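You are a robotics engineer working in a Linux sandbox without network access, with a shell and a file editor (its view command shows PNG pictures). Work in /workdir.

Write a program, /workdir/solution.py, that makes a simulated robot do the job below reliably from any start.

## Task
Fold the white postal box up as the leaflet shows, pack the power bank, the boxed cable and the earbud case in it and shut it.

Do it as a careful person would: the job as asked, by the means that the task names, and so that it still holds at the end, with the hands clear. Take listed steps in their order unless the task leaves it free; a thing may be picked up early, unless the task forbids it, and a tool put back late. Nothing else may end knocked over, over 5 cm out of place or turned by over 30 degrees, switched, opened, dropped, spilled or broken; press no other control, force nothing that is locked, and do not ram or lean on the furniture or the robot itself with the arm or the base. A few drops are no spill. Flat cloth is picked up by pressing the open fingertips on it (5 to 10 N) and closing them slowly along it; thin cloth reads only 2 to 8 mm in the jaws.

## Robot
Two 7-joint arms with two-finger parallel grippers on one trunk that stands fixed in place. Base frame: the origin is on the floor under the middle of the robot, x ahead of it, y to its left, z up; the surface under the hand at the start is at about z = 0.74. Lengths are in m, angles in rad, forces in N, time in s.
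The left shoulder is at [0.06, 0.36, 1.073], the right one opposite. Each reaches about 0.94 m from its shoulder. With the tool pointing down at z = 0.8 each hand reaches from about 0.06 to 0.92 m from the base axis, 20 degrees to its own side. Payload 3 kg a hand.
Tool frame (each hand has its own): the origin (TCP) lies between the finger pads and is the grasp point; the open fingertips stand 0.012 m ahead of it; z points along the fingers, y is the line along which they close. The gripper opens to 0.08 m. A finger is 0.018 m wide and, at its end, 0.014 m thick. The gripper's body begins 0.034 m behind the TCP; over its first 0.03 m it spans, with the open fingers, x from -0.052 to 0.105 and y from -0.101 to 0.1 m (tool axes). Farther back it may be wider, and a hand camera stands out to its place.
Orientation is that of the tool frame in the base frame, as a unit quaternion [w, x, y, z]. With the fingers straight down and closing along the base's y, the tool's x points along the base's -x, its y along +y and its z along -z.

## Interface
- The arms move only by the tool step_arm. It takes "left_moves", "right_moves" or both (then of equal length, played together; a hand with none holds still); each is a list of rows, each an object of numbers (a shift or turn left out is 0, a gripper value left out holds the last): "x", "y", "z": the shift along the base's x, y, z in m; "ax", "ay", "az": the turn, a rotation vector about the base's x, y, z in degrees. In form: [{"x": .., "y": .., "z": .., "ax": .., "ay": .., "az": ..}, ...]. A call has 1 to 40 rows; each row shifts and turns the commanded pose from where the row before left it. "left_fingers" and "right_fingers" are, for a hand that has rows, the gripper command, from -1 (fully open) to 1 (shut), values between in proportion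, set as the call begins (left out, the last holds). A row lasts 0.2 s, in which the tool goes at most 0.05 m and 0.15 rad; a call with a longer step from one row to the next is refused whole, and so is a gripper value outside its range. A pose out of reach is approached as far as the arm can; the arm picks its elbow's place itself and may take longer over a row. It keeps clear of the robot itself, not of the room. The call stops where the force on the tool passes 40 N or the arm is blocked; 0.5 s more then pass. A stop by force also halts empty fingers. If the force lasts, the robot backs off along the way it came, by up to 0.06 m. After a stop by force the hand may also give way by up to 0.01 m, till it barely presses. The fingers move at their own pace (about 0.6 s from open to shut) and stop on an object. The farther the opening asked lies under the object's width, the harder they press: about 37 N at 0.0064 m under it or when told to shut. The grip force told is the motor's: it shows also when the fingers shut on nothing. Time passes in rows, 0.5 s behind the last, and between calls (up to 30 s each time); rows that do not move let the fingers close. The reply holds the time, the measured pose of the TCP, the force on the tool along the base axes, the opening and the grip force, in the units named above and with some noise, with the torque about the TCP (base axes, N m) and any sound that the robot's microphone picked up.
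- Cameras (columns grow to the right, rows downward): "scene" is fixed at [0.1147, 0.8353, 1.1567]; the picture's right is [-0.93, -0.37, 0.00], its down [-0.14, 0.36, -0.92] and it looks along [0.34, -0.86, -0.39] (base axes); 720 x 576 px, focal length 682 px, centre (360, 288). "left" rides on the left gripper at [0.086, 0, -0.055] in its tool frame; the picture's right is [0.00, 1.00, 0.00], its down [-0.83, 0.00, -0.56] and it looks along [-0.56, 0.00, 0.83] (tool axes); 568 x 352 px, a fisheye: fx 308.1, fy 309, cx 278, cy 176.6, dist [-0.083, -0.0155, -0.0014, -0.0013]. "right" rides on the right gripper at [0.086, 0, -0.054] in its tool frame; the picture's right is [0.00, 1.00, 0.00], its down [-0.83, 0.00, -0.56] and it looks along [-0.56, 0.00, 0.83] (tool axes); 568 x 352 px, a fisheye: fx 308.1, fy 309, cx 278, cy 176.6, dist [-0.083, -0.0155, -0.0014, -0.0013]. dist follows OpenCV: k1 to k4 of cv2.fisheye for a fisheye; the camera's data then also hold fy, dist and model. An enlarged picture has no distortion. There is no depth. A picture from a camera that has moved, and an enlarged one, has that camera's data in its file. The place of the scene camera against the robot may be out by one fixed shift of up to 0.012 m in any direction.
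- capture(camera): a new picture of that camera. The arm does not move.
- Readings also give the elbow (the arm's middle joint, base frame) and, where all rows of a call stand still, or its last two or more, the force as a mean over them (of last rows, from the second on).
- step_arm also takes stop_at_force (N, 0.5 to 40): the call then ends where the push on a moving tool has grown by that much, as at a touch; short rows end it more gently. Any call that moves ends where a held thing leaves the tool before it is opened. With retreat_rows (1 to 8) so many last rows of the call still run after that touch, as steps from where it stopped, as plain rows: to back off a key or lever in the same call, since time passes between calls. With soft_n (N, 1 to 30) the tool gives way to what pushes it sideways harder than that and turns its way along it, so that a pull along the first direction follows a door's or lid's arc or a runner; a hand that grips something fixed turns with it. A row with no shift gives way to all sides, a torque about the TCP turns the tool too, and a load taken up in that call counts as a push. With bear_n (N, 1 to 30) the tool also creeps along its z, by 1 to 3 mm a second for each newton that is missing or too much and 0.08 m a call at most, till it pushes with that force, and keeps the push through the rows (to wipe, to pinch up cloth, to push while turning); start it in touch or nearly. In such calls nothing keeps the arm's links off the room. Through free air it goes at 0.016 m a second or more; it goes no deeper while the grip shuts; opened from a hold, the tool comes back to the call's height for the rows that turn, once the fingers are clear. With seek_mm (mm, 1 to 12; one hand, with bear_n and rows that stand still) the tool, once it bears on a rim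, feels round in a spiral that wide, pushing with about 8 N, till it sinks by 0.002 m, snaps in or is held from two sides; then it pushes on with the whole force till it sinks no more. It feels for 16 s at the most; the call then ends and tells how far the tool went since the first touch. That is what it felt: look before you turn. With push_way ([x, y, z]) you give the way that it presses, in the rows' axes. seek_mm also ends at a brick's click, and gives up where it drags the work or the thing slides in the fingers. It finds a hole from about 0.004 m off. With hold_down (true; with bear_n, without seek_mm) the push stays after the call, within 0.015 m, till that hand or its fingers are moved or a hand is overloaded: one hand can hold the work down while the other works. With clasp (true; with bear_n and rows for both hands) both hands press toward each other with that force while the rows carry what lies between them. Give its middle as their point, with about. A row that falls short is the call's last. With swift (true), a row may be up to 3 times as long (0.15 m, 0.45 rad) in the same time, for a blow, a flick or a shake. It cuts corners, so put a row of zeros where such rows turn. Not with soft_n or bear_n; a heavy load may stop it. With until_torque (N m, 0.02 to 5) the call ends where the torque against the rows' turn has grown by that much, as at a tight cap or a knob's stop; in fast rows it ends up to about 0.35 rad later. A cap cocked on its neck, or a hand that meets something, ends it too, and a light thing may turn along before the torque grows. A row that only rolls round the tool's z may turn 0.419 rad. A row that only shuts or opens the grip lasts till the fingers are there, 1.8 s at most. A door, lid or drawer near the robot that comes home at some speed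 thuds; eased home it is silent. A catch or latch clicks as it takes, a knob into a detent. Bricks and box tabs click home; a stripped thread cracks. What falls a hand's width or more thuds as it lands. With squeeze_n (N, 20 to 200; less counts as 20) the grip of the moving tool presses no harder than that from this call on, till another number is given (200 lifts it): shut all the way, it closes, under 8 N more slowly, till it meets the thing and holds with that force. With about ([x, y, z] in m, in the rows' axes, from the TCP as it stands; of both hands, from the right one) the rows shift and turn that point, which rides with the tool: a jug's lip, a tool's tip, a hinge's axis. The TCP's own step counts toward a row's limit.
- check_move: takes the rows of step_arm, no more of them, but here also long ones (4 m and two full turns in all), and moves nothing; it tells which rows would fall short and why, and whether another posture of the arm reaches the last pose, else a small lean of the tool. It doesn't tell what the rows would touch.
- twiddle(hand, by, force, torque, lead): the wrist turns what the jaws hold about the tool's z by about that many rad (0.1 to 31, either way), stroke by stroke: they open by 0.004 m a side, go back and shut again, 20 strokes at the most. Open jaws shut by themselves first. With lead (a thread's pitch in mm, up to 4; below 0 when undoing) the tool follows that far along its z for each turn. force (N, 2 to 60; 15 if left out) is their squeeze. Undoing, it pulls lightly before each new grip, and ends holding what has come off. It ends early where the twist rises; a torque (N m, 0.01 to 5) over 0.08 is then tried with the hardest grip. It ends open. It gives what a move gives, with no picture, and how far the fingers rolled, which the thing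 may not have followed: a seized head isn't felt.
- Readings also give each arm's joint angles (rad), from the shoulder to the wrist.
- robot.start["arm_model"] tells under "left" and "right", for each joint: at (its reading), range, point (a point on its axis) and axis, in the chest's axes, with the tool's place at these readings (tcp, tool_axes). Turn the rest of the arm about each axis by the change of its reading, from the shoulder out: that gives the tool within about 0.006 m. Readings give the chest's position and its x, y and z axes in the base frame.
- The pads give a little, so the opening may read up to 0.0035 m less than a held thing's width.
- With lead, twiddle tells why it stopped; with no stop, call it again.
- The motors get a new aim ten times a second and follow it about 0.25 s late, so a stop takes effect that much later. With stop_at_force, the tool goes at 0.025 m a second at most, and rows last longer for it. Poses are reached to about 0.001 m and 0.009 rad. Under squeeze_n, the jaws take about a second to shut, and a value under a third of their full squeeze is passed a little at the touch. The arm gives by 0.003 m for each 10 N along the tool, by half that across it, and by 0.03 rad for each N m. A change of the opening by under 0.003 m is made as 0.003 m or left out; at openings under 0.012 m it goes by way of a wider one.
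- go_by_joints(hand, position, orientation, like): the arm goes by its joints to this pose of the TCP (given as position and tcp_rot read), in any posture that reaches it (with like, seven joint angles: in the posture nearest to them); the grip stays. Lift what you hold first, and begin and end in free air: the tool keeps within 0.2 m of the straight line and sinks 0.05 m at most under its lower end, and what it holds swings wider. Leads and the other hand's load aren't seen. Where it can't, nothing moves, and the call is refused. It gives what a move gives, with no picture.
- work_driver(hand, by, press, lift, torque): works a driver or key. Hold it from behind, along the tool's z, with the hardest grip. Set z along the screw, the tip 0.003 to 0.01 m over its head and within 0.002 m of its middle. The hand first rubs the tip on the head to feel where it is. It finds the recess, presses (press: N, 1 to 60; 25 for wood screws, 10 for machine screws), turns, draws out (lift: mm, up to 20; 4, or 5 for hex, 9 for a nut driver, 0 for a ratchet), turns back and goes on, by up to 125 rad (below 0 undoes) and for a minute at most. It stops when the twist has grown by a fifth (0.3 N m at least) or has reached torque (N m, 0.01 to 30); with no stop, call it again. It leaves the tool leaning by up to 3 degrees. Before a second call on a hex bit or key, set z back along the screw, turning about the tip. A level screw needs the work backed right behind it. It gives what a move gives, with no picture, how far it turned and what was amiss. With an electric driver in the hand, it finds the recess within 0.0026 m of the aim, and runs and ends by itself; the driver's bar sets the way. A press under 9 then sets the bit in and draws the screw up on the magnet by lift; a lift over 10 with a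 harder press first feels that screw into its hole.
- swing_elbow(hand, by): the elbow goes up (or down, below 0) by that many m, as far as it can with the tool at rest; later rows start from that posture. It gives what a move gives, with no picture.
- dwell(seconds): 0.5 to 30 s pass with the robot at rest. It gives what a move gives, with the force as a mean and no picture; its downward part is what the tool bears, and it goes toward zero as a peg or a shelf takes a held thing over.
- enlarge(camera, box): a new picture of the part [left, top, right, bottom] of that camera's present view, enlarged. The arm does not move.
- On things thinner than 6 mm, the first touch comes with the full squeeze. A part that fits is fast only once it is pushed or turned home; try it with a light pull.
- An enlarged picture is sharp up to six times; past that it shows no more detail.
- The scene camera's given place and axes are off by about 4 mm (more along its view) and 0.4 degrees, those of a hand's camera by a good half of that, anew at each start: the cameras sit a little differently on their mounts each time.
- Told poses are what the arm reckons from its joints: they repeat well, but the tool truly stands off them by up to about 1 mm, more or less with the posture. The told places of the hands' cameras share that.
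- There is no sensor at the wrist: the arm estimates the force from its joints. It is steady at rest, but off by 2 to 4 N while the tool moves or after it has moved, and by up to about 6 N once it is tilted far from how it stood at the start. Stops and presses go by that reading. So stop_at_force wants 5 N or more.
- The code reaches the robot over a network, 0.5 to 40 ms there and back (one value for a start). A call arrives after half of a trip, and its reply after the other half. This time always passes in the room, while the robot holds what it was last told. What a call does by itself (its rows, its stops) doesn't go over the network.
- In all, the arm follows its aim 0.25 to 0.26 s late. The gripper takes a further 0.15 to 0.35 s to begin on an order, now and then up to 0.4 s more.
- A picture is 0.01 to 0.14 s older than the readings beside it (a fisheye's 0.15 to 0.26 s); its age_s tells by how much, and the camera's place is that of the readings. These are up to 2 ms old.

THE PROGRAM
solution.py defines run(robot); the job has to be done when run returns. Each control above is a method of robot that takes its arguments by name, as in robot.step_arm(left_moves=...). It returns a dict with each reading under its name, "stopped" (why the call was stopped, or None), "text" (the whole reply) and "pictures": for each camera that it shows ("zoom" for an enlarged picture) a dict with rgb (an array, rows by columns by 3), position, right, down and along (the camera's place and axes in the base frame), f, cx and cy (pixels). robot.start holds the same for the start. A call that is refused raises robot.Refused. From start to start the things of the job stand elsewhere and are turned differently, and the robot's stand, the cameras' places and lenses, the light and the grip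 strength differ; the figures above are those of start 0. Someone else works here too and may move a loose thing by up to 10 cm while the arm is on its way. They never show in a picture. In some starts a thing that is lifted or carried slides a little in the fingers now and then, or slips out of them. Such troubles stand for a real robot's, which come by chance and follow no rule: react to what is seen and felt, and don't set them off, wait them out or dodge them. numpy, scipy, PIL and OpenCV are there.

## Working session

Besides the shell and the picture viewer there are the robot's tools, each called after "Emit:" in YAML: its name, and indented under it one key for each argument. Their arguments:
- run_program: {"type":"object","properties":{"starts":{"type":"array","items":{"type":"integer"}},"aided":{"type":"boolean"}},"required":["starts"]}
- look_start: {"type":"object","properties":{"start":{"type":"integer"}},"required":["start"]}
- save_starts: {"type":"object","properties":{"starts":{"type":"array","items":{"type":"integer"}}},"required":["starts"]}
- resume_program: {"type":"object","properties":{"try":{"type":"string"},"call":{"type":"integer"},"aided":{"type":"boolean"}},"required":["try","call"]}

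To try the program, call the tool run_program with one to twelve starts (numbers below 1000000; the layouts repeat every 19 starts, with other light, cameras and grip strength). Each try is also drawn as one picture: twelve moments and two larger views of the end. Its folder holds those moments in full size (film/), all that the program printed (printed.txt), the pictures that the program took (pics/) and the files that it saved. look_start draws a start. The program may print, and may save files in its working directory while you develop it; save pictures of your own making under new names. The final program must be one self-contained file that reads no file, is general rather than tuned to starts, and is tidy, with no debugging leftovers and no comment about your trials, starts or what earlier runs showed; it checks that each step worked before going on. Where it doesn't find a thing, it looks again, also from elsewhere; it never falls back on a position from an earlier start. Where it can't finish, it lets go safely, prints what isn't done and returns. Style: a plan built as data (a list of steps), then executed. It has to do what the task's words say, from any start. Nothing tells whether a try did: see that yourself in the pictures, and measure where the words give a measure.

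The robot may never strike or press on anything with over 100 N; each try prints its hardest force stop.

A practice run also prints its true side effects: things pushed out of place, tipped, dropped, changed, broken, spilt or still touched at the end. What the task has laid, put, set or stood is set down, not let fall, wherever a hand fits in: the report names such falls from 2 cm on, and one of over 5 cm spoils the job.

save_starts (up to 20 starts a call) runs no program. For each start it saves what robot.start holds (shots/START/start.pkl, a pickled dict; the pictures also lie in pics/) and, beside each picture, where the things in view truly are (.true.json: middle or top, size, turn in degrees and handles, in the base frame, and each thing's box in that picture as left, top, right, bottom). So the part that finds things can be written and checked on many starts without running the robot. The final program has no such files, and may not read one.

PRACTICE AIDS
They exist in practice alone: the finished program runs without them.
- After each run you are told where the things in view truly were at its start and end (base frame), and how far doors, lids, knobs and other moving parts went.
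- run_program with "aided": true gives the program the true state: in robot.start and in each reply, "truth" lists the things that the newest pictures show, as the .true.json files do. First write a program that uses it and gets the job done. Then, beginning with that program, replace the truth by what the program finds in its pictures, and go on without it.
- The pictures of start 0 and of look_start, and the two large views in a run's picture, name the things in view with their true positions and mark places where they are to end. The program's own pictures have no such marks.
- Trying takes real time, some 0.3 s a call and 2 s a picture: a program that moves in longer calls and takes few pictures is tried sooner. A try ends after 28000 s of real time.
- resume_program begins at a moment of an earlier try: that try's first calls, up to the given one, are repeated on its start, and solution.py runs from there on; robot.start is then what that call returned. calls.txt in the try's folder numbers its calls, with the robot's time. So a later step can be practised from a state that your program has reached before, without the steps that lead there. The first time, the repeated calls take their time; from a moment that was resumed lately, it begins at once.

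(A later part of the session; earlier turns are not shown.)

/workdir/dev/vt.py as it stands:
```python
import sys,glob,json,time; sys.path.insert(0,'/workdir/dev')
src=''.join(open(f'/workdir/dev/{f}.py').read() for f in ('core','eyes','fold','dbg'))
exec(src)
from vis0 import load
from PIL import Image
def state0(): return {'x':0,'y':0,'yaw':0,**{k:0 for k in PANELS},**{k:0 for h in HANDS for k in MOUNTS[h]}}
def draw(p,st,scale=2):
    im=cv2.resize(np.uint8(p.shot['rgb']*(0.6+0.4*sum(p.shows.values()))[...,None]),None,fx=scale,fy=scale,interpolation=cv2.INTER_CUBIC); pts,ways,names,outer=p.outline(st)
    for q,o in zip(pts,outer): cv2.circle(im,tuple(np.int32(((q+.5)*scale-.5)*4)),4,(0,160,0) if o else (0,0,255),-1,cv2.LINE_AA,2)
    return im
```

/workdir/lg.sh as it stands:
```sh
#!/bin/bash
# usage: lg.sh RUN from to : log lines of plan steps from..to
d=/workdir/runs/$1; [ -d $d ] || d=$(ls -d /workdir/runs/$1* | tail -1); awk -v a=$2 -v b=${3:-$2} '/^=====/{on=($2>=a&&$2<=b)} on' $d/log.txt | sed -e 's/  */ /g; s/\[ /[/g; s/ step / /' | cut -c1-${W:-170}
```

Emit:
run_program:
  starts: [3,9,10,12,13,15]
  aided: true

```text
start 3: the program ran to its end; ended at 743 s after 527 calls; force stops 0; side effects: none; picture: runs/128_start3/film.png
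truly, at the start (base frame, m): white postal box middle [0.712, 0.056, 0.741], turned 6.0 degrees; power bank middle [0.613, 0.446, 0.75], turned -58.0 degrees; white postal box inside top [0.712, 0.058, 0.743], turned 6.0 degrees; boxed cable middle [0.597, -0.212, 0.75], turned -9.0 degrees; earbud case middle [0.697, -0.446, 0.75], turned 52.0 degrees; white postal box left front ear middle [0.6, -0.059, 0.741], turned to -0.0 degrees (shut 90.0, open 0.0); white postal box left lid wing middle [0.578, 0.239, 0.741], turned to 0.0 degrees (shut 90.0, open 0.0); white postal box inner wall middle [0.728, -0.094, 0.741], turned to 0.0 degrees (shut 90.0, open 0.0); white postal box left back ear middle [0.578, 0.141, 0.741], turned to 0.0 degrees (shut 90.0, open 0.0); white postal box wall top middle [0.725, -0.069, 0.741], turned to -0.0 degrees (shut 90.0, open 0.0); white postal box front wall middle [0.723, -0.043, 0.741], turned to -0.0 degrees (shut 90.0, open 0.0); white postal box lid middle [0.691, 0.248, 0.741], turned to 0.0 degrees (shut 90.0, open 0.0); white postal box left side middle [0.589, 0.043, 0.741], turned to 0.0 degrees (shut 90.0, open 0.0); white postal box lid flap middle [0.682, 0.337, 0.741], turned to 0.0 degrees (shut 90.0, open 0.0); white postal box back wall middle [0.701, 0.155, 0.741], turned to -0.0 degrees (shut 90.0, open 0.0); white postal box right front ear middle [0.846, -0.032, 0.741], turned to -0.0 degrees (shut 90.0, open 0.0)
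truly, at the end (base frame, m): white postal box middle [0.677, -0.067, 0.742], turned 5.0 degrees; power bank middle [0.613, 0.446, 0.75], turned -58.0 degrees; white postal box inside top [0.677, -0.065, 0.743], turned 5.0 degrees; boxed cable middle [0.564, -0.45, 0.75], turned 0.0 degrees; earbud case middle [0.697, -0.446, 0.75], turned 52.0 degrees; white postal box lid middle [0.66, 0.126, 0.742], turned to 0.0 degrees (shut 90.0, open 0.0); white postal box back wall middle [0.668, 0.032, 0.742], turned to -0.0 degrees (shut 90.0, open 0.0); white postal box right front ear middle [0.8, -0.154, 0.764], turned to -29.0 degrees (shut 90.0, open 0.0); white postal box right back ear middle [0.781, 0.038, 0.764], turned to -29.1 degrees (shut 90.0, open 0.0); white postal box left back ear middle [0.555, 0.017, 0.764], turned to -31.7 degrees (shut 90.0, open 0.0); white postal box right lid wing middle [0.773, 0.139, 0.742], turned to 0.0 degrees (shut 90.0, open 0.0); white postal box left lid wing middle [0.546, 0.118, 0.742], turned to 0.1 degrees (shut 90.0, open 0.0); white postal box lid flap middle [0.652, 0.215, 0.742], turned to 0.0 degrees (shut 90.0, open 0.0); white postal box inner wall middle [0.691, -0.217, 0.742], turned to -0.0 degrees (shut 90.0, open 0.0); white postal box wall top middle [0.688, -0.192, 0.742], turned to -0.0 degrees (shut 90.0, open 0.0); white postal box right side middle [0.778, -0.058, 0.764], turned to 91.3 degrees (shut 90.0, open 0.0)
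truly, parts that move: white postal box left front ear turns from 90 (shut) to 0 (open) degrees: -0 at the start, -57.8 to -0 on the way, -31.7 at the end; white postal box left lid wing turns from 90 (shut) to 0 (open) degrees: 0 at the start, 0 to 0.1 on the way, 0.1 at the end; white postal box inner wall turns from 90 (shut) to 0 (open) degrees: 0 at the start, 0 to 0 on the way, -0 at the end; white postal box left back ear turns from 90 (shut) to 0 (open) degrees: 0 at the start, -57.8 to 0.1 on the way, -31.7 at the end; white postal box wall top turns from 90 (shut) to 0 (open) degrees: -0 at the start, -0 to -0 on the way, -0 at the end; white postal box front wall turns from 90 (shut) to 0 (open) degrees: -0 at the start, -0 to -0 on the way, 0 at the end; white postal box lid turns from 90 (shut) to 0 (open) degrees: 0 at the start, -0.1 to 0.1 on the way, 0 at the end; white postal box left side turns from 90 (shut) to 0 (open) degrees: 0 at the start, 0 to 154.2 on the way, 91.9 at the end
[4] the near side is lifted by only -0 mm
[8] the arm stopped: row 11 (row 11: the arm is stretched; short by 0.003 m and 0.017 rad)
[8] the arm stopped: row 12 (row 12: the arm is stretched; short by 0.005 m and 0.035 rad)
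[8] the arm stopped: row 14 (row 14: the arm is stretched; short by 0.032 m and 0.0 rad)
[8] the arm stopped: row 14 (row 14: the arm is stretched; short by 0.021 m and 0.0 rad)
[8] the arm stopped: row 14 (row 14: the arm is stretched; short by 0.011 m and 0.0 rad)
fside=34/27 nside=-1/0 nside=-1/0 nside=-2/0 nside=1/1 nside=-0/2 nside=40/25 fside=92/91 nside=92/92 ffear=-27/? ffear=-25/? ffear=-26/? ffear=-25/?
[8] NOT DONE

start 9: the program ran to its end; ended at 1444 s after 872 calls; force stops 1, the hardest at 40 N; side effects: none; picture: runs/128_start9/film.png
truly, at the start (base frame, m): white postal box middle [0.372, 0.027, 0.741], turned -6.0 degrees; power bank middle [0.45, 0.487, 0.75], turned 154.0 degrees; white postal box inside top [0.372, 0.029, 0.743], turned -6.0 degrees; boxed cable middle [0.369, -0.252, 0.75], turned 57.0 degrees; earbud case middle [0.249, -0.221, 0.75], turned -21.0 degrees; box leaflet middle [0.663, 0.137, 0.873], turned -91.0 degrees; white postal box right lid wing middle [0.507, 0.21, 0.741], turned to 0.0 degrees (shut 90.0, open 0.0); white postal box right back ear middle [0.506, 0.112, 0.741], turned to 0.0 degrees (shut 90.0, open 0.0); white postal box lid flap middle [0.404, 0.308, 0.741], turned to 0.0 degrees (shut 90.0, open 0.0); white postal box lid middle [0.394, 0.219, 0.741], turned to 0.0 degrees (shut 90.0, open 0.0); white postal box back wall middle [0.383, 0.126, 0.741], turned to -0.0 degrees (shut 90.0, open 0.0); white postal box right front ear middle [0.484, -0.088, 0.741], turned to -0.0 degrees (shut 90.0, open 0.0); white postal box right side middle [0.495, 0.013, 0.741], turned to 0.0 degrees (shut 90.0, open 0.0); white postal box left lid wing middle [0.28, 0.235, 0.741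], turned to 0.0 degrees (shut 90.0, open 0.0); white postal box inner wall middle [0.355, -0.122, 0.741], turned to 0.0 degrees (shut 90.0, open 0.0); white postal box wall top middle [0.358, -0.097, 0.741], turned to -0.0 degrees (shut 90.0, open 0.0)
truly, at the end (base frame, m): white postal box inside top [0.367, -0.189, 0.743], turned 4.0 degrees; white postal box lid flap middle [0.371, -0.255, 0.79], turned to 90.9 degrees (shut 90.0, open 0.0); white postal box wall top middle [0.372, -0.264, 0.787], turned to 80.5 degrees (shut 90.0, open 0.0); white postal box lid middle [0.367, -0.182, 0.797], turned to 85.0 degrees (shut 90.0, open 0.0); white postal box inner wall middle [0.371, -0.26, 0.766], turned to 98.5 degrees (shut 90.0, open 0.0); white postal box front wall middle [0.372, -0.267, 0.764], turned to 89.4 degrees (shut 90.0, open 0.0); white postal box right side middle [0.468, -0.184, 0.764], turned to 90.4 degrees (shut 90.0, open 0.0); white postal box left lid wing middle [0.271, -0.193, 0.781], turned to 91.8 degrees (shut 90.0, open 0.0); white postal box left side middle [0.265, -0.197, 0.764], turned to 88.8 degrees (shut 90.0, open 0.0); white postal box back wall middle [0.362, -0.113, 0.764], turned to 86.4 degrees (shut 90.0, open 0.0)
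truly, parts that move: white postal box right lid wing turns from 90 (shut) to 0 (open) degrees: 0 at the start, 0 to 156.2 on the way, 92.9 at the end; white postal box right back ear turns from 90 (shut) to 0 (open) degrees: 0 at the start, -63 to 152.1 on the way, 89.4 at the end; white postal box lid flap turns from 90 (shut) to 0 (open) degrees: 0 at the start, 0 to 132 on the way, 90.9 at the end; white postal box lid turns from 90 (shut) to 0 (open) degrees: 0 at the start, -0.7 to 85 on the way, 85 at the end; white postal box back wall turns from 90 (shut) to 0 (open) degrees: -0 at the start, -1.7 to 90.6 on the way, 86.4 at the end; white postal box right front ear turns from 90 (shut) to 0 (open) degrees: -0 at the start, -63 to 153.1 on the way, 89.6 at the end; white postal box right side turns from 90 (shut) to 0 (open) degrees: 0 at the start, 0 to 155.8 on the way, 90.4 at the end; white postal box left lid wing turns from 90 (shut) to 0 (open) degrees: 0 at the start, 0 to 154.4 on the way, 91.8 at the end
[12] heard click, click
[12] the arm stopped: row 3 (row 3: joint 5, 6 at its end (1 is at the shoulder); short by 0.011 m and 0.017 rad)
[16] the arm stopped: row 12 (row 12: the arm would meet the other arm; short by 0.007 m and 0.035 rad)
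[29] the arm stopped: row 1 (row 1: the arm would meet the other arm; short by 0.022 m and 0.0 rad)
[29] look x2 614 [-1.2 -9.2  0. ] 
[29] look 617 [ -1.1 -28.1   0.2] 
[29] the power bank doesn't reach the bottom
[29] look x2 662 [-1.6 -9.2  0. ] 
[30] the boxed cable doesn't reach the bottom
[30] look x2 723 [-1.6 -9.2 -0.1] 
[31] the arm stopped: row 7 (row 7: the arm would meet the robot's body; short by 0.009 m and 0.0 rad)
[31] look x4 796 [298.9 182.7  -4. ] bwall=-11/86 lid=11/85 lflap=65/91
[31] MISFIT x2 805 [298.9 182.7  -4. ] bwall=-11/86 lid=11/85 lflap=65/91
[31] the box doesn't lie as expected
[31] look x4 821 [274.2 272.6 -14.6] bwall=-11/86 lid=11/85 lflap=65/91
[31] MISFIT x2 830 [274.2 272.6 -14.6] bwall=-11/86 lid=11/85 lflap=65/91
[31] the box doesn't lie as expected
[31] look x4 846 None bwall=-11/86 lid=11/85 lflap=65/91
[31] the arm stopped: stopped in row 11 (left hand): the force on the tool passed its limit at 40 N (the readings a
[31] MISFIT x4 867 None bwall=-11/86 lid=11/85 lflap=65/91
[31] the box doesn't lie as expected
fside=42/25 nside=1/2 nside=37/30 fside=94/93 nside=93/93 ffear=94/? nfear=88/90 iwall=13/10 fwall=39/39 iwall=12/11 fbear=86/89 nbear=34/32 nbear=90/93 fwing=25/26 fwing=92/93 nwing=18/17 nwing=91/92 lflap=31/32 lflap=65/66
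[31] NOT DONE

start 10: the program ran to its end; ended at 1202 s after 743 calls; force stops 0; side effects: none; picture: runs/128_start10/film.png
truly, at the start (base frame, m): white postal box middle [0.578, -0.024, 0.741], turned -180.0 degrees; power bank middle [0.414, 0.298, 0.75], turned -154.0 degrees; white postal box inside top [0.578, -0.026, 0.743], turned -180.0 degrees; boxed cable middle [0.432, -0.375, 0.75], turned 64.0 degrees; earbud case middle [0.571, -0.393, 0.75], turned -80.0 degrees; white postal box wall top middle [0.577, 0.101, 0.741], turned to -0.0 degrees (shut 90.0, open 0.0); white postal box front wall middle [0.577, 0.075, 0.741], turned to -0.0 degrees (shut 90.0, open 0.0); white postal box inner wall middle [0.577, 0.126, 0.741], turned to 0.0 degrees (shut 90.0, open 0.0); white postal box right front ear middle [0.453, 0.077, 0.741], turned to -0.0 degrees (shut 90.0, open 0.0); white postal box right lid wing middle [0.465, -0.221, 0.741], turned to 0.0 degrees (shut 90.0, open 0.0); white postal box right side middle [0.454, -0.025, 0.741], turned to 0.0 degrees (shut 90.0, open 0.0); white postal box lid flap middle [0.58, -0.307, 0.741], turned to 0.0 degrees (shut 90.0, open 0.0); white postal box lid middle [0.579, -0.218, 0.741], turned to 0.0 degrees (shut 90.0, open 0.0); white postal box left front ear middle [0.701, 0.078, 0.741], turned to -0.0 degrees (shut 90.0, open 0.0); white postal box right back ear middle [0.455, -0.124, 0.741], turned to 0.0 degrees (shut 90.0, open 0.0); white postal box left side middle [0.702, -0.024, 0.741], turned to 0.0 degrees (shut 90.0, open 0.0)
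truly, at the end (base frame, m): white postal box middle [0.515, 0.066, 0.741], turned -180.0 degrees; power bank middle [0.466, 0.072, 0.753], turned 91.0 degrees; white postal box inside top [0.515, 0.064, 0.743], turned -180.0 degrees; boxed cable middle [0.445, -0.382, 0.75], turned 0.0 degrees; earbud case middle [0.516, 0.101, 0.753], turned -89.0 degrees; white postal box lid flap middle [0.516, -0.206, 0.758], turned to 67.4 degrees (shut 90.0, open 0.0); white postal box wall top middle [0.514, 0.139, 0.787], turned to 79.5 degrees (shut 90.0, open 0.0); white postal box front wall middle [0.514, 0.143, 0.764], turned to 89.5 degrees (shut 90.0, open 0.0); white postal box inner wall middle [0.514, 0.136, 0.766], turned to 99.4 degrees (shut 90.0, open 0.0); white postal box left front ear middle [0.587, 0.14, 0.764], turned to 89.6 degrees (shut 90.0, open 0.0); white postal box right lid wing middle [0.42, -0.131, 0.759], turned to 95.0 degrees (shut 90.0, open 0.0); white postal box lid middle [0.515, -0.127, 0.741], turned to -0.0 degrees (shut 90.0, open 0.0); white postal box left side middle [0.616, 0.066, 0.764], turned to 90.7 degrees (shut 90.0, open 0.0); white postal box right side middle [0.414, 0.065, 0.764], turned to 91.4 degrees (shut 90.0, open 0.0); white postal box left lid wing middle [0.612, -0.13, 0.759], turned to 92.2 degrees (shut 90.0, open 0.0); white postal box left back ear middle [0.591, -0.007, 0.764], turned to 89.5 degrees (shut 90.0, open 0.0)
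truly, parts that move: white postal box wall top turns from 90 (shut) to 0 (open) degrees: -0 at the start, -0 to 89.1 on the way, 79.5 at the end; white postal box front wall turns from 90 (shut) to 0 (open) degrees: -0 at the start, -0 to 91.6 on the way, 89.5 at the end; white postal box inner wall turns from 90 (shut) to 0 (open) degrees: 0 at the start, 0 to 110 on the way, 99.4 at the end; white postal box right front ear turns from 90 (shut) to 0 (open) degrees: -0 at the start, -63.3 to 152.7 on the way, 89.6 at the end; white postal box right lid wing turns from 90 (shut) to 0 (open) degrees: 0 at the start, 0 to 159.1 on the way, 95 at the end; white postal box right side turns from 90 (shut) to 0 (open) degrees: 0 at the start, 0 to 155.9 on the way, 91.4 at the end; white postal box lid flap turns from 90 (shut) to 0 (open) degrees: 0 at the start, 0 to 134.6 on the way, 67.4 at the end; white postal box lid turns from 90 (shut) to 0 (open) degrees: 0 at the start, -0.3 to 0.1 on the way, -0 at the end
[12] heard click, click
[28] look 469 [ 0.8 -6.5 -0.1] 
[29] look 492 [ 0.8 -7.5 -0.1] 
[30] look 515 [  0.6 -28.    0. ] 
[30] the boxed cable doesn't reach the bottom
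[30] look x2 558 [  0.5 -12.5  -0. ] 
[30] look 561 [  0.5 -29.    0.1] 
[30] the boxed cable doesn't reach the bottom
[30] look x2 604 [  0.4 -12.9  -0.1] 
[30] look 607 [  0.3 -29.3  -0.1] 
[30] the boxed cable doesn't reach the bottom
[30] look x2 650 [  0.9 -12.8  -0.2] 
[30] look 672 [  0.8 -29.1   0. ] 
[30] the boxed cable doesn't reach the bottom
[30] look x2 715 [  1.2 -13.    0. ] 
[30] look 718 [  0.9 -29.4   0.1] 
[30] the boxed cable doesn't reach the bottom
fside=30/26 nside=2/0 nside=7/4 nside=33/29 fside=90/90 nside=92/93 ffear=88/? nfear=90/? iwall=15/9 fwall=41/37 iwall=5/10 fbear=88/90 nbear=90/? fwing=25/26 fwing=91/92 nwing=15/14 nwing=95/95 lflap=21/22 lflap=67/67
[30] NOT DONE

start 12: the program ran to its end; ended at 1121 s after 653 calls; force stops 1, the hardest at 40 N; side effects: none; picture: runs/128_start12/film.png
truly, at the start (base frame, m): white postal box middle [0.404, -0.066, 0.741], turned 4.0 degrees; power bank middle [0.445, 0.389, 0.75], turned 9.0 degrees; white postal box inside top [0.403, -0.065, 0.743], turned 4.0 degrees; boxed cable middle [0.44, -0.433, 0.75], turned -31.0 degrees; earbud case middle [0.521, -0.348, 0.75], turned -4.0 degrees; white postal box inner wall middle [0.415, -0.217, 0.741], turned to 0.0 degrees (shut 90.0, open 0.0); white postal box wall top middle [0.413, -0.191, 0.741], turned to -0.0 degrees (shut 90.0, open 0.0); white postal box front wall middle [0.411, -0.165, 0.741], turned to -0.0 degrees (shut 90.0, open 0.0); white postal box right front ear middle [0.535, -0.159, 0.741], turned to -0.0 degrees (shut 90.0, open 0.0); white postal box left front ear middle [0.287, -0.177, 0.741], turned to -0.0 degrees (shut 90.0, open 0.0); white postal box back wall middle [0.396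, 0.033, 0.741], turned to -0.0 degrees (shut 90.0, open 0.0); white postal box lid middle [0.389, 0.126, 0.741], turned to 0.0 degrees (shut 90.0, open 0.0); white postal box right back ear middle [0.52, 0.041, 0.741], turned to 0.0 degrees (shut 90.0, open 0.0); white postal box right lid wing middle [0.503, 0.138, 0.741], turned to 0.0 degrees (shut 90.0, open 0.0); white postal box left back ear middle [0.273, 0.023, 0.741], turned to 0.0 degrees (shut 90.0, open 0.0); white postal box left lid wing middle [0.275, 0.121, 0.741], turned to 0.0 degrees (shut 90.0, open 0.0)
truly, at the end (base frame, m): white postal box middle [0.373, -0.194, 0.741], turned -1.0 degrees; power bank middle [0.324, -0.19, 0.753], turned -91.0 degrees; white postal box inside top [0.373, -0.193, 0.743], turned -1.0 degrees; boxed cable middle [0.421, -0.192, 0.753], turned -91.0 degrees; earbud case middle [0.374, -0.218, 0.753], turned 89.0 degrees; white postal box wall top middle [0.371, -0.268, 0.787], turned to 80.9 degrees (shut 90.0, open 0.0); white postal box front wall middle [0.371, -0.271, 0.764], turned to 89.4 degrees (shut 90.0, open 0.0); white postal box inner wall middle [0.371, -0.264, 0.766], turned to 98.1 degrees (shut 90.0, open 0.0); white postal box lid flap middle [0.371, -0.26, 0.766], turned to 85.9 degrees (shut 90.0, open 0.0); white postal box right lid wing middle [0.468, -0.192, 0.768], turned to 93.9 degrees (shut 90.0, open 0.0); white postal box right side middle [0.473, -0.196, 0.764], turned to 91.6 degrees (shut 90.0, open 0.0); white postal box lid middle [0.373, -0.187, 0.785], turned to 93.7 degrees (shut 90.0, open 0.0); white postal box right back ear middle [0.449, -0.122, 0.763], turned to 89.5 degrees (shut 90.0, open 0.0); white postal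 box back wall middle [0.374, -0.117, 0.764], turned to 87.3 degrees (shut 90.0, open 0.0); white postal box left lid wing middle [0.277, -0.188, 0.768], turned to 95.1 degrees (shut 90.0, open 0.0); white postal box left side middle [0.272, -0.192, 0.764], turned to 91.2 degrees (shut 90.0, open 0.0)
truly, parts that move: white postal box inner wall turns from 90 (shut) to 0 (open) degrees: 0 at the start, -0.1 to 109.9 on the way, 98.1 at the end; white postal box wall top turns from 90 (shut) to 0 (open) degrees: -0 at the start, -0 to 98.2 on the way, 80.9 at the end; white postal box front wall turns from 90 (shut) to 0 (open) degrees: -0 at the start, -0.1 to 91.6 on the way, 89.4 at the end; white postal box right front ear turns from 90 (shut) to 0 (open) degrees: -0 at the start, -59.5 to 153.4 on the way, 89.6 at the end; white postal box left front ear turns from 90 (shut) to 0 (open) degrees: -0 at the start, -61.1 to 152.9 on the way, 89.6 at the end; white postal box back wall turns from 90 (shut) to 0 (open) degrees: -0 at the start, -0.1 to 90.6 on the way, 87.3 at the end; white postal box lid turns from 90 (shut) to 0 (open) degrees: 0 at the start, -0.2 to 93.7 on the way, 93.7 at the end; white postal box right back ear turns from 90 (shut) to 0 (open) degrees: 0 at the start, -59.4 to 153.7 on the way, 89.5 at the end
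[12] heard click, click
[18] the arm stopped: stopped in row 5 (left hand): the force on the tool passed its limit at 40 N (the readings ar
[29] the arm stopped: stopped in row 16 (left hand): the held thing left the tool; the commanded pose is now the me
[29] look x2 564 [ -0.8 -12.4  -0.3] 
fside=34/25 nside=20/24 fside=93/92 nside=92/93 ffear=88/? nfear=88/? iwall=18/13 fwall=37/36 iwall=13/14 fbear=90/90 nbear=90/91 fwing=24/25 fwing=93/94 nwing=17/14 nwing=92/95 lflap=20/20 lflap=66/68 bwall=84/87 lid=96/94
[31] END call 653 t=1121

start 13: the program ran to its end; ended at 1783 s after 1228 calls; force stops 0; side effects: none; picture: runs/128_start13/film.png
truly, at the start (base frame, m): white postal box middle [0.534, 0.122, 0.741], turned 170.0 degrees; power bank middle [0.437, 0.363, 0.75], turned 92.0 degrees; white postal box inside top [0.534, 0.121, 0.743], turned 170.0 degrees; boxed cable middle [0.593, -0.359, 0.75], turned -125.0 degrees; earbud case middle [0.755, -0.167, 0.75], turned 140.0 degrees; white postal box lid flap middle [0.485, -0.156, 0.741], turned to 0.0 degrees (shut 90.0, open 0.0); white postal box left lid wing middle [0.612, -0.091, 0.741], turned to 0.0 degrees (shut 90.0, open 0.0); white postal box front wall middle [0.552, 0.22, 0.741], turned to -0.0 degrees (shut 90.0, open 0.0); white postal box right side middle [0.412, 0.144, 0.741], turned to 0.0 degrees (shut 90.0, open 0.0); white postal box right front ear middle [0.43, 0.244, 0.741], turned to -0.0 degrees (shut 90.0, open 0.0); white postal box wall top middle [0.556, 0.246, 0.741], turned to -0.0 degrees (shut 90.0, open 0.0); white postal box lid middle [0.5, -0.068, 0.741], turned to -0.0 degrees (shut 90.0, open 0.0); white postal box inner wall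 middle [0.561, 0.271, 0.741], turned to 0.0 degrees (shut 90.0, open 0.0); white postal box back wall middle [0.517, 0.025, 0.741], turned to -0.0 degrees (shut 90.0, open 0.0); white postal box right back ear middle [0.395, 0.047, 0.741], turned to 0.0 degrees (shut 90.0, open 0.0); white postal box left side middle [0.657, 0.101, 0.741], turned to 0.0 degrees (shut 90.0, open 0.0)
truly, at the end (base frame, m): white postal box middle [0.569, 0.106, 0.741], turned 178.0 degrees; power bank middle [0.522, 0.142, 0.766], turned -176.0 degrees; white postal box inside top [0.568, 0.104, 0.743], turned 178.0 degrees; boxed cable middle [0.593, -0.382, 0.75], turned -180.0 degrees; earbud case middle [0.575, 0.145, 0.753], turned 88.0 degrees; white postal box wall top middle [0.572, 0.179, 0.787], turned to 82.3 degrees (shut 90.0, open 0.0); white postal box inner wall middle [0.571, 0.175, 0.765], turned to 96.7 degrees (shut 90.0, open 0.0); white postal box front wall middle [0.572, 0.182, 0.764], turned to 89.4 degrees (shut 90.0, open 0.0); white postal box right side middle [0.468, 0.11, 0.764], turned to 91.4 degrees (shut 90.0, open 0.0); white postal box left side middle [0.669, 0.101, 0.764], turned to 91.6 degrees (shut 90.0, open 0.0); white postal box right back ear middle [0.49, 0.035, 0.763], turned to 89.9 degrees (shut 90.0, open 0.0); white postal box left back ear middle [0.641, 0.03, 0.763], turned to 91.4 degrees (shut 90.0, open 0.0); white postal box back wall middle [0.565, 0.006, 0.741], turned to -0.0 degrees (shut 90.0, open 0.0); white postal box lid flap middle [0.558, -0.166, 0.758], turned to 67.0 degrees (shut 90.0, open 0.0); white postal box lid middle [0.561, -0.088, 0.741], turned to 0.0 degrees (shut 90.0, open 0.0); white postal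 box right lid wing middle [0.465, -0.087, 0.759], turned to 92.9 degrees (shut 90.0, open 0.0)
truly, parts that move: white postal box lid flap turns from 90 (shut) to 0 (open) degrees: 0 at the start, 0 to 133.8 on the way, 67 at the end; white postal box left lid wing turns from 90 (shut) to 0 (open) degrees: 0 at the start, 0 to 158.8 on the way, 94.6 at the end; white postal box front wall turns from 90 (shut) to 0 (open) degrees: -0 at the start, -0.2 to 91.5 on the way, 89.4 at the end; white postal box right side turns from 90 (shut) to 0 (open) degrees: 0 at the start, 0 to 157.3 on the way, 91.4 at the end; white postal box right front ear turns from 90 (shut) to 0 (open) degrees: -0 at the start, -68 to 155.8 on the way, 89.6 at the end; white postal box wall top turns from 90 (shut) to 0 (open) degrees: -0 at the start, -0 to 98 on the way, 82.3 at the end; white postal box lid turns from 90 (shut) to 0 (open) degrees: -0 at the start, -0.3 to 0.1 on the way, 0 at the end; white postal box inner wall turns from 90 (shut) to 0 (open) degrees: 0 at the start, 0 to 99.3 on the way, 96.7 at the end
[4] the near side is lifted by only 0 mm
[4] the near side is lifted by only -0 mm
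[4] the near side is lifted by only 1 mm
[12] heard click, click
[18] the box doesn't follow the fingers
[18] the box doesn't follow the fingers
[28] look 1030 [ 0.5 -7.4  0. ] 
[29] look 1053 [  0.6 -28.7  -0. ] 
[29] the power bank doesn't reach the bottom
[29] look x2 1095 [  0.2 -10.1   0.2] 
[29] look x2 1110 [ -0.1 -18.5   0.3] 
[29] look 1113 [ -0.1 -30.8   0.2] 
[29] the power bank isn't where it was expected
[29] look x2 1143 [ -0.3 -10.2   0.2] 
[29] look 1145 [ -0.6 -27.3   0.2] 
[29] the power bank isn't where it was expected
[29] look x2 1178 [ -0.1 -10.1   0.2] 
[29] look 1180 [ -0.  -27.3   0.2] 
[29] the power bank isn't where it was expected
[29] look x2 1213 [ -0.4 -10.3   0.2] 
[29] look 1215 [ -0.6 -27.1   0.2] 
[29] the power bank isn't where it was expected
fside=31/25 nside=-1/0 nside=1/0 nside=1/0 nside=0/0 nside=0/0 nside=-0/0 nside=0/0 nside=1/0 nside=2/1 nside=35/27 fside=92/92 nside=94/94 ffear=86/? nfear=91/? iwall=17/8 fwall=29/38 iwall=39/8 fbear=94/92 nbear=92/90 fwing=25/27 fwing=95/95 nwing=13/15 nwing=93/93 lflap=22/24 lflap=66/67
[29] NOT DONE

start 15: the program ran to its end; ended at 1142 s after 699 calls; force stops 0; side effects: none; picture: runs/128_start15/film.png
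truly, at the start (base frame, m): white postal box middle [0.544, -0.011, 0.741], turned 4.0 degrees; power bank middle [0.521, 0.378, 0.75], turned -152.0 degrees; white postal box inside top [0.543, -0.01, 0.743], turned 4.0 degrees; boxed cable middle [0.563, -0.35, 0.75], turned -99.0 degrees; earbud case middle [0.727, -0.167, 0.75], turned -80.0 degrees; white postal box inner wall middle [0.553, -0.161, 0.741], turned to 0.0 degrees (shut 90.0, open 0.0); white postal box wall top middle [0.552, -0.136, 0.741], turned to -0.0 degrees (shut 90.0, open 0.0); white postal box front wall middle [0.55, -0.11, 0.741], turned to -0.0 degrees (shut 90.0, open 0.0); white postal box left front ear middle [0.426, -0.121, 0.741], turned to -0.0 degrees (shut 90.0, open 0.0); white postal box right front ear middle [0.674, -0.105, 0.741], turned to -0.0 degrees (shut 90.0, open 0.0); white postal box lid flap middle [0.525, 0.271, 0.741], turned to 0.0 degrees (shut 90.0, open 0.0); white postal box right lid wing middle [0.645, 0.192, 0.741], turned to 0.0 degrees (shut 90.0, open 0.0); white postal box lid middle [0.531, 0.182, 0.741], turned to 0.0 degrees (shut 90.0, open 0.0); white postal box left side middle [0.42, -0.019, 0.741], turned to 0.0 degrees (shut 90.0, open 0.0); white postal box right side middle [0.667, -0.003, 0.741], turned to 0.0 degrees (shut 90.0, open 0.0); white postal box left lid wing middle [0.417, 0.177, 0.741], turned to 0.0 degrees (shut 90.0, open 0.0)
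truly, at the end (base frame, m): white postal box middle [0.56, -0.07, 0.741], turned 0.0 degrees; power bank middle [0.512, -0.068, 0.753], turned 90.0 degrees; white postal box inside top [0.56, -0.069, 0.743], turned 0.0 degrees; boxed cable middle [0.608, -0.064, 0.753], turned -90.0 degrees; earbud case middle [0.562, -0.095, 0.753], turned -90.0 degrees; white postal box wall top middle [0.56, -0.144, 0.787], turned to 80.5 degrees (shut 90.0, open 0.0); white postal box front wall middle [0.56, -0.147, 0.764], turned to 89.4 degrees (shut 90.0, open 0.0); white postal box lid flap middle [0.56, -0.136, 0.768], turned to 86.5 degrees (shut 90.0, open 0.0); white postal box inner wall middle [0.56, -0.14, 0.766], turned to 98.4 degrees (shut 90.0, open 0.0); white postal box lid middle [0.56, -0.063, 0.786], turned to 93.1 degrees (shut 90.0, open 0.0); white postal box left lid wing middle [0.464, -0.066, 0.769], turned to 92.8 degrees (shut 90.0, open 0.0); white postal box right lid wing middle [0.657, -0.066, 0.769], turned to 91.8 degrees (shut 90.0, open 0.0); white postal box left side middle [0.459, -0.07, 0.764], turned to 91.2 degrees (shut 90.0, open 0.0); white postal box right side middle [0.661, -0.07, 0.764], turned to 91.3 degrees (shut 90.0, open 0.0); white postal box back wall middle [0.56, 0.007, 0.764], turned to 87.2 degrees (shut 90.0, open 0.0); white postal box left back ear middle [0.485, 0.003, 0.763], turned to 89.4 degrees (shut 90.0, open 0.0)
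truly, parts that move: white postal box inner wall turns from 90 (shut) to 0 (open) degrees: 0 at the start, 0 to 109.9 on the way, 98.4 at the end; white postal box wall top turns from 90 (shut) to 0 (open) degrees: -0 at the start, -0.5 to 98.1 on the way, 80.5 at the end; white postal box front wall turns from 90 (shut) to 0 (open) degrees: -0 at the start, -0.1 to 91.6 on the way, 89.4 at the end; white postal box left front ear turns from 90 (shut) to 0 (open) degrees: -0 at the start, -61.8 to 154.7 on the way, 89.6 at the end; white postal box right front ear turns from 90 (shut) to 0 (open) degrees: -0 at the start, -62 to 154.5 on the way, 89.6 at the end; white postal box lid flap turns from 90 (shut) to 0 (open) degrees: 0 at the start, 0 to 127.2 on the way, 86.5 at the end; white postal box right lid wing turns from 90 (shut) to 0 (open) degrees: 0 at the start, 0 to 154.2 on the way, 91.8 at the end; white postal box lid turns from 90 (shut) to 0 (open) degrees: 0 at the start, -0.3 to 93.1 on the way, 93.1 at the end
[4] the near side is lifted by only -0 mm
[12] heard click, click
[14] look 408 [-0.4  4.8 -0.5] 
[29] REFUSED go_by_joints it found no way there; nothing moved
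fside=23/24 nside=-1/0 nside=-1/0 nside=-2/0 nside=-2/0 nside=-0/2 nside=38/28 fside=93/93 nside=93/93 ffear=90/? nfear=90/? iwall=13/9 fwall=39/38 iwall=10/12 fbear=90/92 nbear=86/89 fwing=26/28 fwing=91/92 nwing=14/14 nwing=92/93 lflap=28/28 lflap=63/64 bwall=83/87 lid=108/93
[31] END call 698 t=1142
```

```bash
cd /workdir && cat dev/show.py | head -60; grep -n "LOOK" runs/128_start10/log.txt | tail -22 | cut -c1-170
```

```text
exec(open('/workdir/dev/vt.py').read())
import pickle
def looks(run):
    d=(glob.glob(f'/workdir/runs/{run}') or sorted(glob.glob(f'/workdir/runs/{run}*')))[-1]; R=pickle.load(open(d+'/rec.pkl','rb'))
    fs=sorted([f[:-4] for f in glob.glob(d+'/pics/*.png') if 'scene' not in f and '/000_' not in f],key=lambda f:int(f.split('/')[-1].split('_')[0]))
    for r,f in zip([r for r in R if r[0]=='pic'],fs): FILES[d,r[1]]=f; TRUTH[d,r[1]]=r[3]; POSES[d,r[1]]=r[4] if len(r)>4 else None; assert f.endswith(r[2])
    return d,[r for r in R if r[0]=='look']
FILES={}; POSES={}; TRUTH={}
def pic(d,n,cam=None,st=None):
    f=FILES[d,n]; h=f.split('_')[-1]; P=POSES[d,n]
    if not P: return Picture(h,load(f),state0(),[])
    class A: pose=staticmethod(lambda k:P[k]); opening=staticmethod(lambda k:80)
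    class R: capture=staticmethod(lambda camera:{'pictures':{camera:load(f)}})
    j=Job.__new__(Job); j.arms=A; j.robot=R; j.state=st or state0(); return j.picture(h)
if __name__=='__main__':
    d,L=looks(sys.argv[1]); ims=[]; mode=sys.argv[2]; sc=1.4
    for _,n,cam,moved,before,est,tr in L:
        if str(n) in sys.argv[3:]:
            p=pic(d,n,cam); im=draw(p,est if mode=='e' else {**est,**tr},sc) if mode!='r' else cv2.resize(p.shot['rgb'],None,fx=sc,fy=sc,interpolation=cv2.INTER_CUBIC)
            cv2.putText(im,str(n),(5,20),0,0.7,(255,255,0),2); ims.append(im)
    if len(ims)%2: ims.append(ims[0]*0)
    Image.fromarray(np.vstack([np.hstack(ims[i:i+2]) for i in range(0,len(ims),2)])).save('/workdir/pics/t.png')
418:   LOOK (387, 'right') [0.5 0.1 0. ] fwing=91/92 | x 0.5199 y 0.0585 yaw 177.52
433:   LOOK (400, 'right') [ 0.1 -0.1  0.1]  | x 0.5194 y 0.0595 yaw 177.65
448:   LOOK (415, 'right') [ 0.1 -0.3  0.1] nwing=15/14 | x 0.5187 y 0.0626 yaw 179.81
460:   LOOK (426, 'right') [ 0.3  1.1 -0. ] nwing=95/95 | x 0.5188 y 0.0612 yaw 179.60
474:   LOOK (438, 'right') [ 0.3 -0.2  0.1]  | x 0.5170 y 0.0625 yaw 179.56
490:   LOOK (454, 'right') [-0.6  0.2  0.2] lflap=21/22 | x 0.5157 y 0.0643 yaw 180.11
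504:   LOOK (467, 'right') [0.  0.1 0.1] lflap=67/67 | x 0.5157 y 0.0642 yaw 179.85
508:   LOOK (469, 'left') [ 0.8 -6.5 -0.1]  | x 0.5165 y 0.0708 yaw 179.72
533:   LOOK (492, 'left') [ 0.8 -7.5 -0.1]  | x 0.5166 y 0.0717 yaw 179.72
558:   LOOK (515, 'left') [  0.6 -28.    0. ]  | x 0.5141 y 0.0919 yaw 179.58
604:   LOOK (551, 'right') [-0.6 -1.6  0.2]  | x 0.5131 y 0.0660 yaw 179.75
611:   LOOK (558, 'right') [  0.5 -12.5  -0. ]  | x 0.5143 y 0.0769 yaw 179.59
615:   LOOK (561, 'left') [  0.5 -29.    0.1]  | x 0.5143 y 0.0934 yaw 179.66
661:   LOOK (597, 'right') [-0.8 -1.1  0.1]  | x 0.5133 y 0.0664 yaw 180.05
668:   LOOK (604, 'right') [  0.4 -12.9  -0.1]  | x 0.5146 y 0.0782 yaw 179.83
672:   LOOK (607, 'left') [  0.3 -29.3  -0.1]  | x 0.5145 y 0.0946 yaw 179.91
718:   LOOK (643, 'right') [-0.9 -1.9 -0. ]  | x 0.5133 y 0.0673 yaw 179.96
725:   LOOK (650, 'right') [  0.9 -12.8  -0.2]  | x 0.5151 y 0.0780 yaw 179.80
748:   LOOK (672, 'left') [  0.8 -29.1   0. ]  | x 0.5150 y 0.0944 yaw 179.99
794:   LOOK (708, 'right') [-0.5 -1.8  0.1]  | x 0.5136 y 0.0671 yaw 180.08
801:   LOOK (715, 'right') [  1.2 -13.    0. ]  | x 0.5154 y 0.0783 yaw 179.98
805:   LOOK (718, 'left') [  0.9 -29.4   0.1]  | x 0.5151 y 0.0946 yaw 180.07
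```

```bash
cd /workdir && python3 dev/strokes.py 128 | cut -c1-400; ./lg.sh 128_start13 4 | grep -v "AGREE" | head -48
```

```text
128_start10 | 3: 13,4>14,16(-3) =30/26 | 4: 16,6>1,0(1) =2/0 14,2>1,0(1) =7/4 15,5>8,4(1) =33/29 | 10: 14,4>21,11(-3) =15/9 | 20: 14,4>17,16(1) =25/26 | 23: 14,11>22,13(5) =15/14 | 26: 13,6>23,20(0) =21/22
128_start12 | 3: 11,3>14,15(-6) =34/25 | 4: 14,3>22,18(-2) =34/25 | 10: 15,3>24,15(-4) =18/13 | 20: 14,3>18,16(4) =24/25 | 23: 15,5>29,16(7) =17/14 | 26: 20,8>29,21(5) =20/20
128_start13 | 3: 14,3>14,13(-3) =31/25 | 4: 16,4>2,0(-1) =31/25 15,4>3,0(0) =31/25 14,5>2,0(-2) =31/25 15,5>3,-1(-1) =31/25 15,6>1,-2(-1) =31/25 16,3>2,-1(-1) =31/25 15,5>1,-1(-1) =31/25 14,4>1,-1(-2) =31/25 14,5>2,-1(0) =31/25 15,6>8,3(0) =31/25 | 10: 14,5>20,6(-2) =17/8 | 20: 13,1>14,14(6) =25/27 | 23: 15,7>22,11(6) =13/15 | 26: 15,5>21,20(-3) =22/24
128_start15 | 3: 11,2>14,12(-3) =23/24 | 4: 16,7>1,0(-2) =-1/0 16,8>2,-1(0) =-1/0 15,5>3,-1(0) =-2/0 16,4>3,1(0) =-2/0 18,5>1,0(-1) =-0/2 14,5>9,4(-2) =38/28 | 10: 13,6>20,14(-2) =13/9 | 20: 15,0>17,14(3) =26/28 | 23: 12,4>22,7(5) =14/14 | 26: 18,5>16,21(-1) =28/28
128_start3 | 3: 12,1>12,10(-3) =34/27 | 4: 15,4>2,-1(-1) =34/27 14,6>3,-1(-2) =34/27 15,4>1,0(-1) =34/27 14,4>3,-1(-1) =34/27 16,5>2,-1(-1) =34/27 17,6>10,3(-2) =34/27
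128_start9 | 3: 16,5>16,14(-4) =42/25 | 4: 14,5>0,0(-1) =42/25 14,5>6,3(-1) =42/25 | 10: 16,6>24,14(-2) =13/10 | 20: 13,4>14,16(2) =25/26 | 23: 14,4>26,18(8) =18/17 | 26: 15,9>5,2(1) =31/32
===== 4 lift the near side call 131
132 t209 *L [0.3 29.7 15. ] F[1 1 0] o80 e46 j0.9 e38 j0.5
133 t210 *L [0.2 28.8 15. ] F[0 1 0] o80 e46 j0.9 e38 j0.5
134 t210 *L [0.1 28.8 15. ] F[1 1 0] o80 e46 j0.9 e38 j0.5
135 t212 *L [-0.2 27.8 5.8] F[-3 2 19] o80 e46 j0.9 e38 j0.5
136 t213 *L [-0.1 27.8 5.7] F[-1 1 23] o80 e46 j0.9 e38 j0.5
137 t214 *L [-0.1 27.7 5.7] F[1 1 24] o80 e46 j0.9 e38 j0.5
 LOOK (138, 'left') [0.4 0.1 0.1] fside=31/25 | x 0.5615 y 0.0629 yaw 180.06
140 t216 *W [-113.1 -114. 84.5] F[-1 0 0] o80 d[-0.4 1.5 -0.4] L [-0.1 27.5 5.7] F[1 2 24] o80 e51 j0.2 e38 j0.5
141 t217 *W [-112.2 -22.8 84.4] F[0 -1 0] o80 d[0.5 1.3 -0.5] L [-0.1 27.5 5.7] F[0 1 24] o80 e44 j0.2 e38 j0.5
142 t219 *W [-111.2 -23.2 12.5] F[-2 -2 1] o80 L [-0.1 27.5 5.7] F[0 1 24] o80 e40 j0.0 e38 j0.5
143 t220 *W [-111.6 -23.3 5.6] F[-1 -3 11] o80 L [-0.1 27.5 5.7] F[1 1 24] o80 e40 j0.0 e38 j0.5
144 t221 *W [-111.5 -23.4 5.7] F[-1 -3 7] o80 L [-0.1 27.5 5.7] F[1 1 24] o80 e40 j0.0 e38 j0.5
145 t222 *W [-107.2 -22.7 5.5] F[-7 -4 6] o80 L [-0.1 27.5 5.7] F[1 1 24] o80 e40 j0.0 e38 j0.5
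146 t223 *W [-106.3 -22.5 5.3] F[-12 -5 6] o80 L [-0.1 27.5 5.7] F[1 0 24] o80 e40 j0.0 e38 j0.5
147 t224 *W [-106. -22.6 5.3] F[-16 -5 4] o80 L [0.1 27.5 5.7] F[2 0 23] o80 e41 j0.0 e38 j0.5
148 t229 *W [-74.7 -23.3 34. ] F[-2 -1 0] o80 L [2.9 29.1 5.9] F[6 2 23] o79 e43 j0.2 e38 j0.5
149 t230 *W [-112.1 -23.2 32.9] F[0 -1 0] o80 L [2.8 29. 5.9] F[6 2 23] o79 e41 j0.1 e38 j0.5
150 t231 *W [-112.7 -23.2 80.9] F[0 0 -2] o80 L [2.7 29. 5.9] F[6 2 23] o79 e44 j0.2 e38 j0.5
151 t232 *W [-112.3 -114.7 81.3] F[-1 0 -1] o80 L [2.7 29. 5.8] F[5 3 24] o79 e51 j0.2 e38 j0.5
152 t236 *W [-0.3 -134.1 170.5] F[-1 0 0] o80 L [2.5 28.9 5.8] F[6 2 23] o79 e46 j0.9 e38 j0.5
 LOOK (153, 'left') [0. 0. 0.2] fside=31/25 nside=-1/0 | x 0.5646 y 0.0616 yaw 179.10
155 t237 *L [-4.8 27.6 14.2] F[1 1 0] o80 e46 j0.9 e38 j0.5
156 t238 *L [-0. 28.4 14.6] F[0 1 2] o80 e46 j0.9 e38 j0.5
157 t238 *L [-0.3 28.3 14.5] F[0 1 2] o80 e46 j0.9 e38 j0.5
158 t240 *L [-0.1 27.9 6. ] F[-2 5 19] o80 e46 j0.9 e38 j0.5
159 t241 *L [-0.1 27.9 6. ] F[-1 3 23] o80 e46 j0.9 e38 j0.5
160 t242 *L [-0.1 27.9 6. ] F[2 0 24] o80 e46 j0.9 e38 j0.5
 LOOK (161, 'left') [-0.1 0.3 0.2] fside=31/25 | x 0.5635 y 0.0613 yaw 179.14
163 t244 *W [-112.7 -114.5 85.2] F[-1 -1 0] o80 L [1. 27.5 6. ] F[2 1 24] o80 e52 j0.3 e38 j0.5
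164 t245 *W [-113.2 -22.6 85.4] F[-2 -2 -1] o80 d[-0.5 1.6 0.5] L [1. 27.5 6. ] F[2 -1 24] o80 e45 j0.2 e38 j0.5
165 t246 *W [-112. -23.5 13.4] F[-1 -1 0] o80 L [1. 27.5 6. ] F[2 -1 24] o80 e41 j0.0 e38 j0.5
166 t248 *W [-111.7 -23.3 5.7] F[1 -3 9] o79 L [1. 27.5 6. ] F[1 0 24] o80 e41 j0.1 e38 j0.5
167 t248 *W [-111.5 -23.3 5.8] F[-1 -2 6] o80 L [1. 27.5 6. ] F[2 0 24] o80 e41 j0.1 e38 j0.5
168 t250 *W [-108.2 -23.5 5.8] F[-6 -2 4] o80 L [1. 27.5 6. ] F[2 0 24] o80 e41 j0.1 e38 j0.5
169 t251 *W [-106.1 -23.3 5.7] F[-8 -1 5] o80 L [1. 27.5 6. ] F[2 0 24] o80 e42 j0.1 e38 j0.5
170 t252 *W [-104.9 -23.2 5.6] F[-13 -3 4] o80 L [1.3 27.9 5.8] F[2 1 24] o80 e42 j0.1 e38 j0.5
171 t252 *W [-104.6 -23.1 5.5] F[-15 -3 4] o80 L [1.5 28. 5.8] F[3 1 24] o80 e42 j0.1 e38 j0.5
172 t258 *W [-73. -23.7 34.9] F[-3 0 0] o80 L [3.9 29.6 5.9] F[6 3 24] o79 e44 j0.2 e38 j0.5
173 t259 *W [-113.4 -24.2 33. ] F[1 0 0] o80 L [3.7 29.5 5.9] F[6 3 24] o79 e42 j0.1 e38 j0.5
174 t260 *W [-113.7 -24.4 80.8] F[-3 -2 -1] o80 L [3.7 29.5 5.8] F[5 5 25] o79 e45 j0.2 e38 j0.5
175 t261 *W [-113.5 -115.5 81. ] F[-2 1 0] o80 L [3.6 29.5 5.8] F[5 6 25] o79 e52 j0.3 e38 j0.5
176 t264 *W [-1.1 -134.3 170.4] F[-2 -2 0] o80 L [3.5 29.4 5.9] F[4 4 25] o79 e47 j0.9 e38 j0.5
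 LOOK (177, 'left') [0.4 0.6 0.1] fside=31/25 nside=1/0 | x 0.5681 y 0.0587 yaw 177.91
179 t265 *L [-4.4 27.8 14.6] F[0 1 0] o80 e47 j0.9 e38 j0.5
180 t266 *L [-0.1 28.1 14.7] F[-1 1 0] o80 e47 j0.9 e38 j0.5
181 t266 *L [-0.3 28.2 14.7] F[-1 1 1] o80 e47 j0.9 e38 j0.5
182 t268 *L [0.4 28.4 6.2] F[-4 6 19] o80 e47 j0.9 e38 j0.5
```

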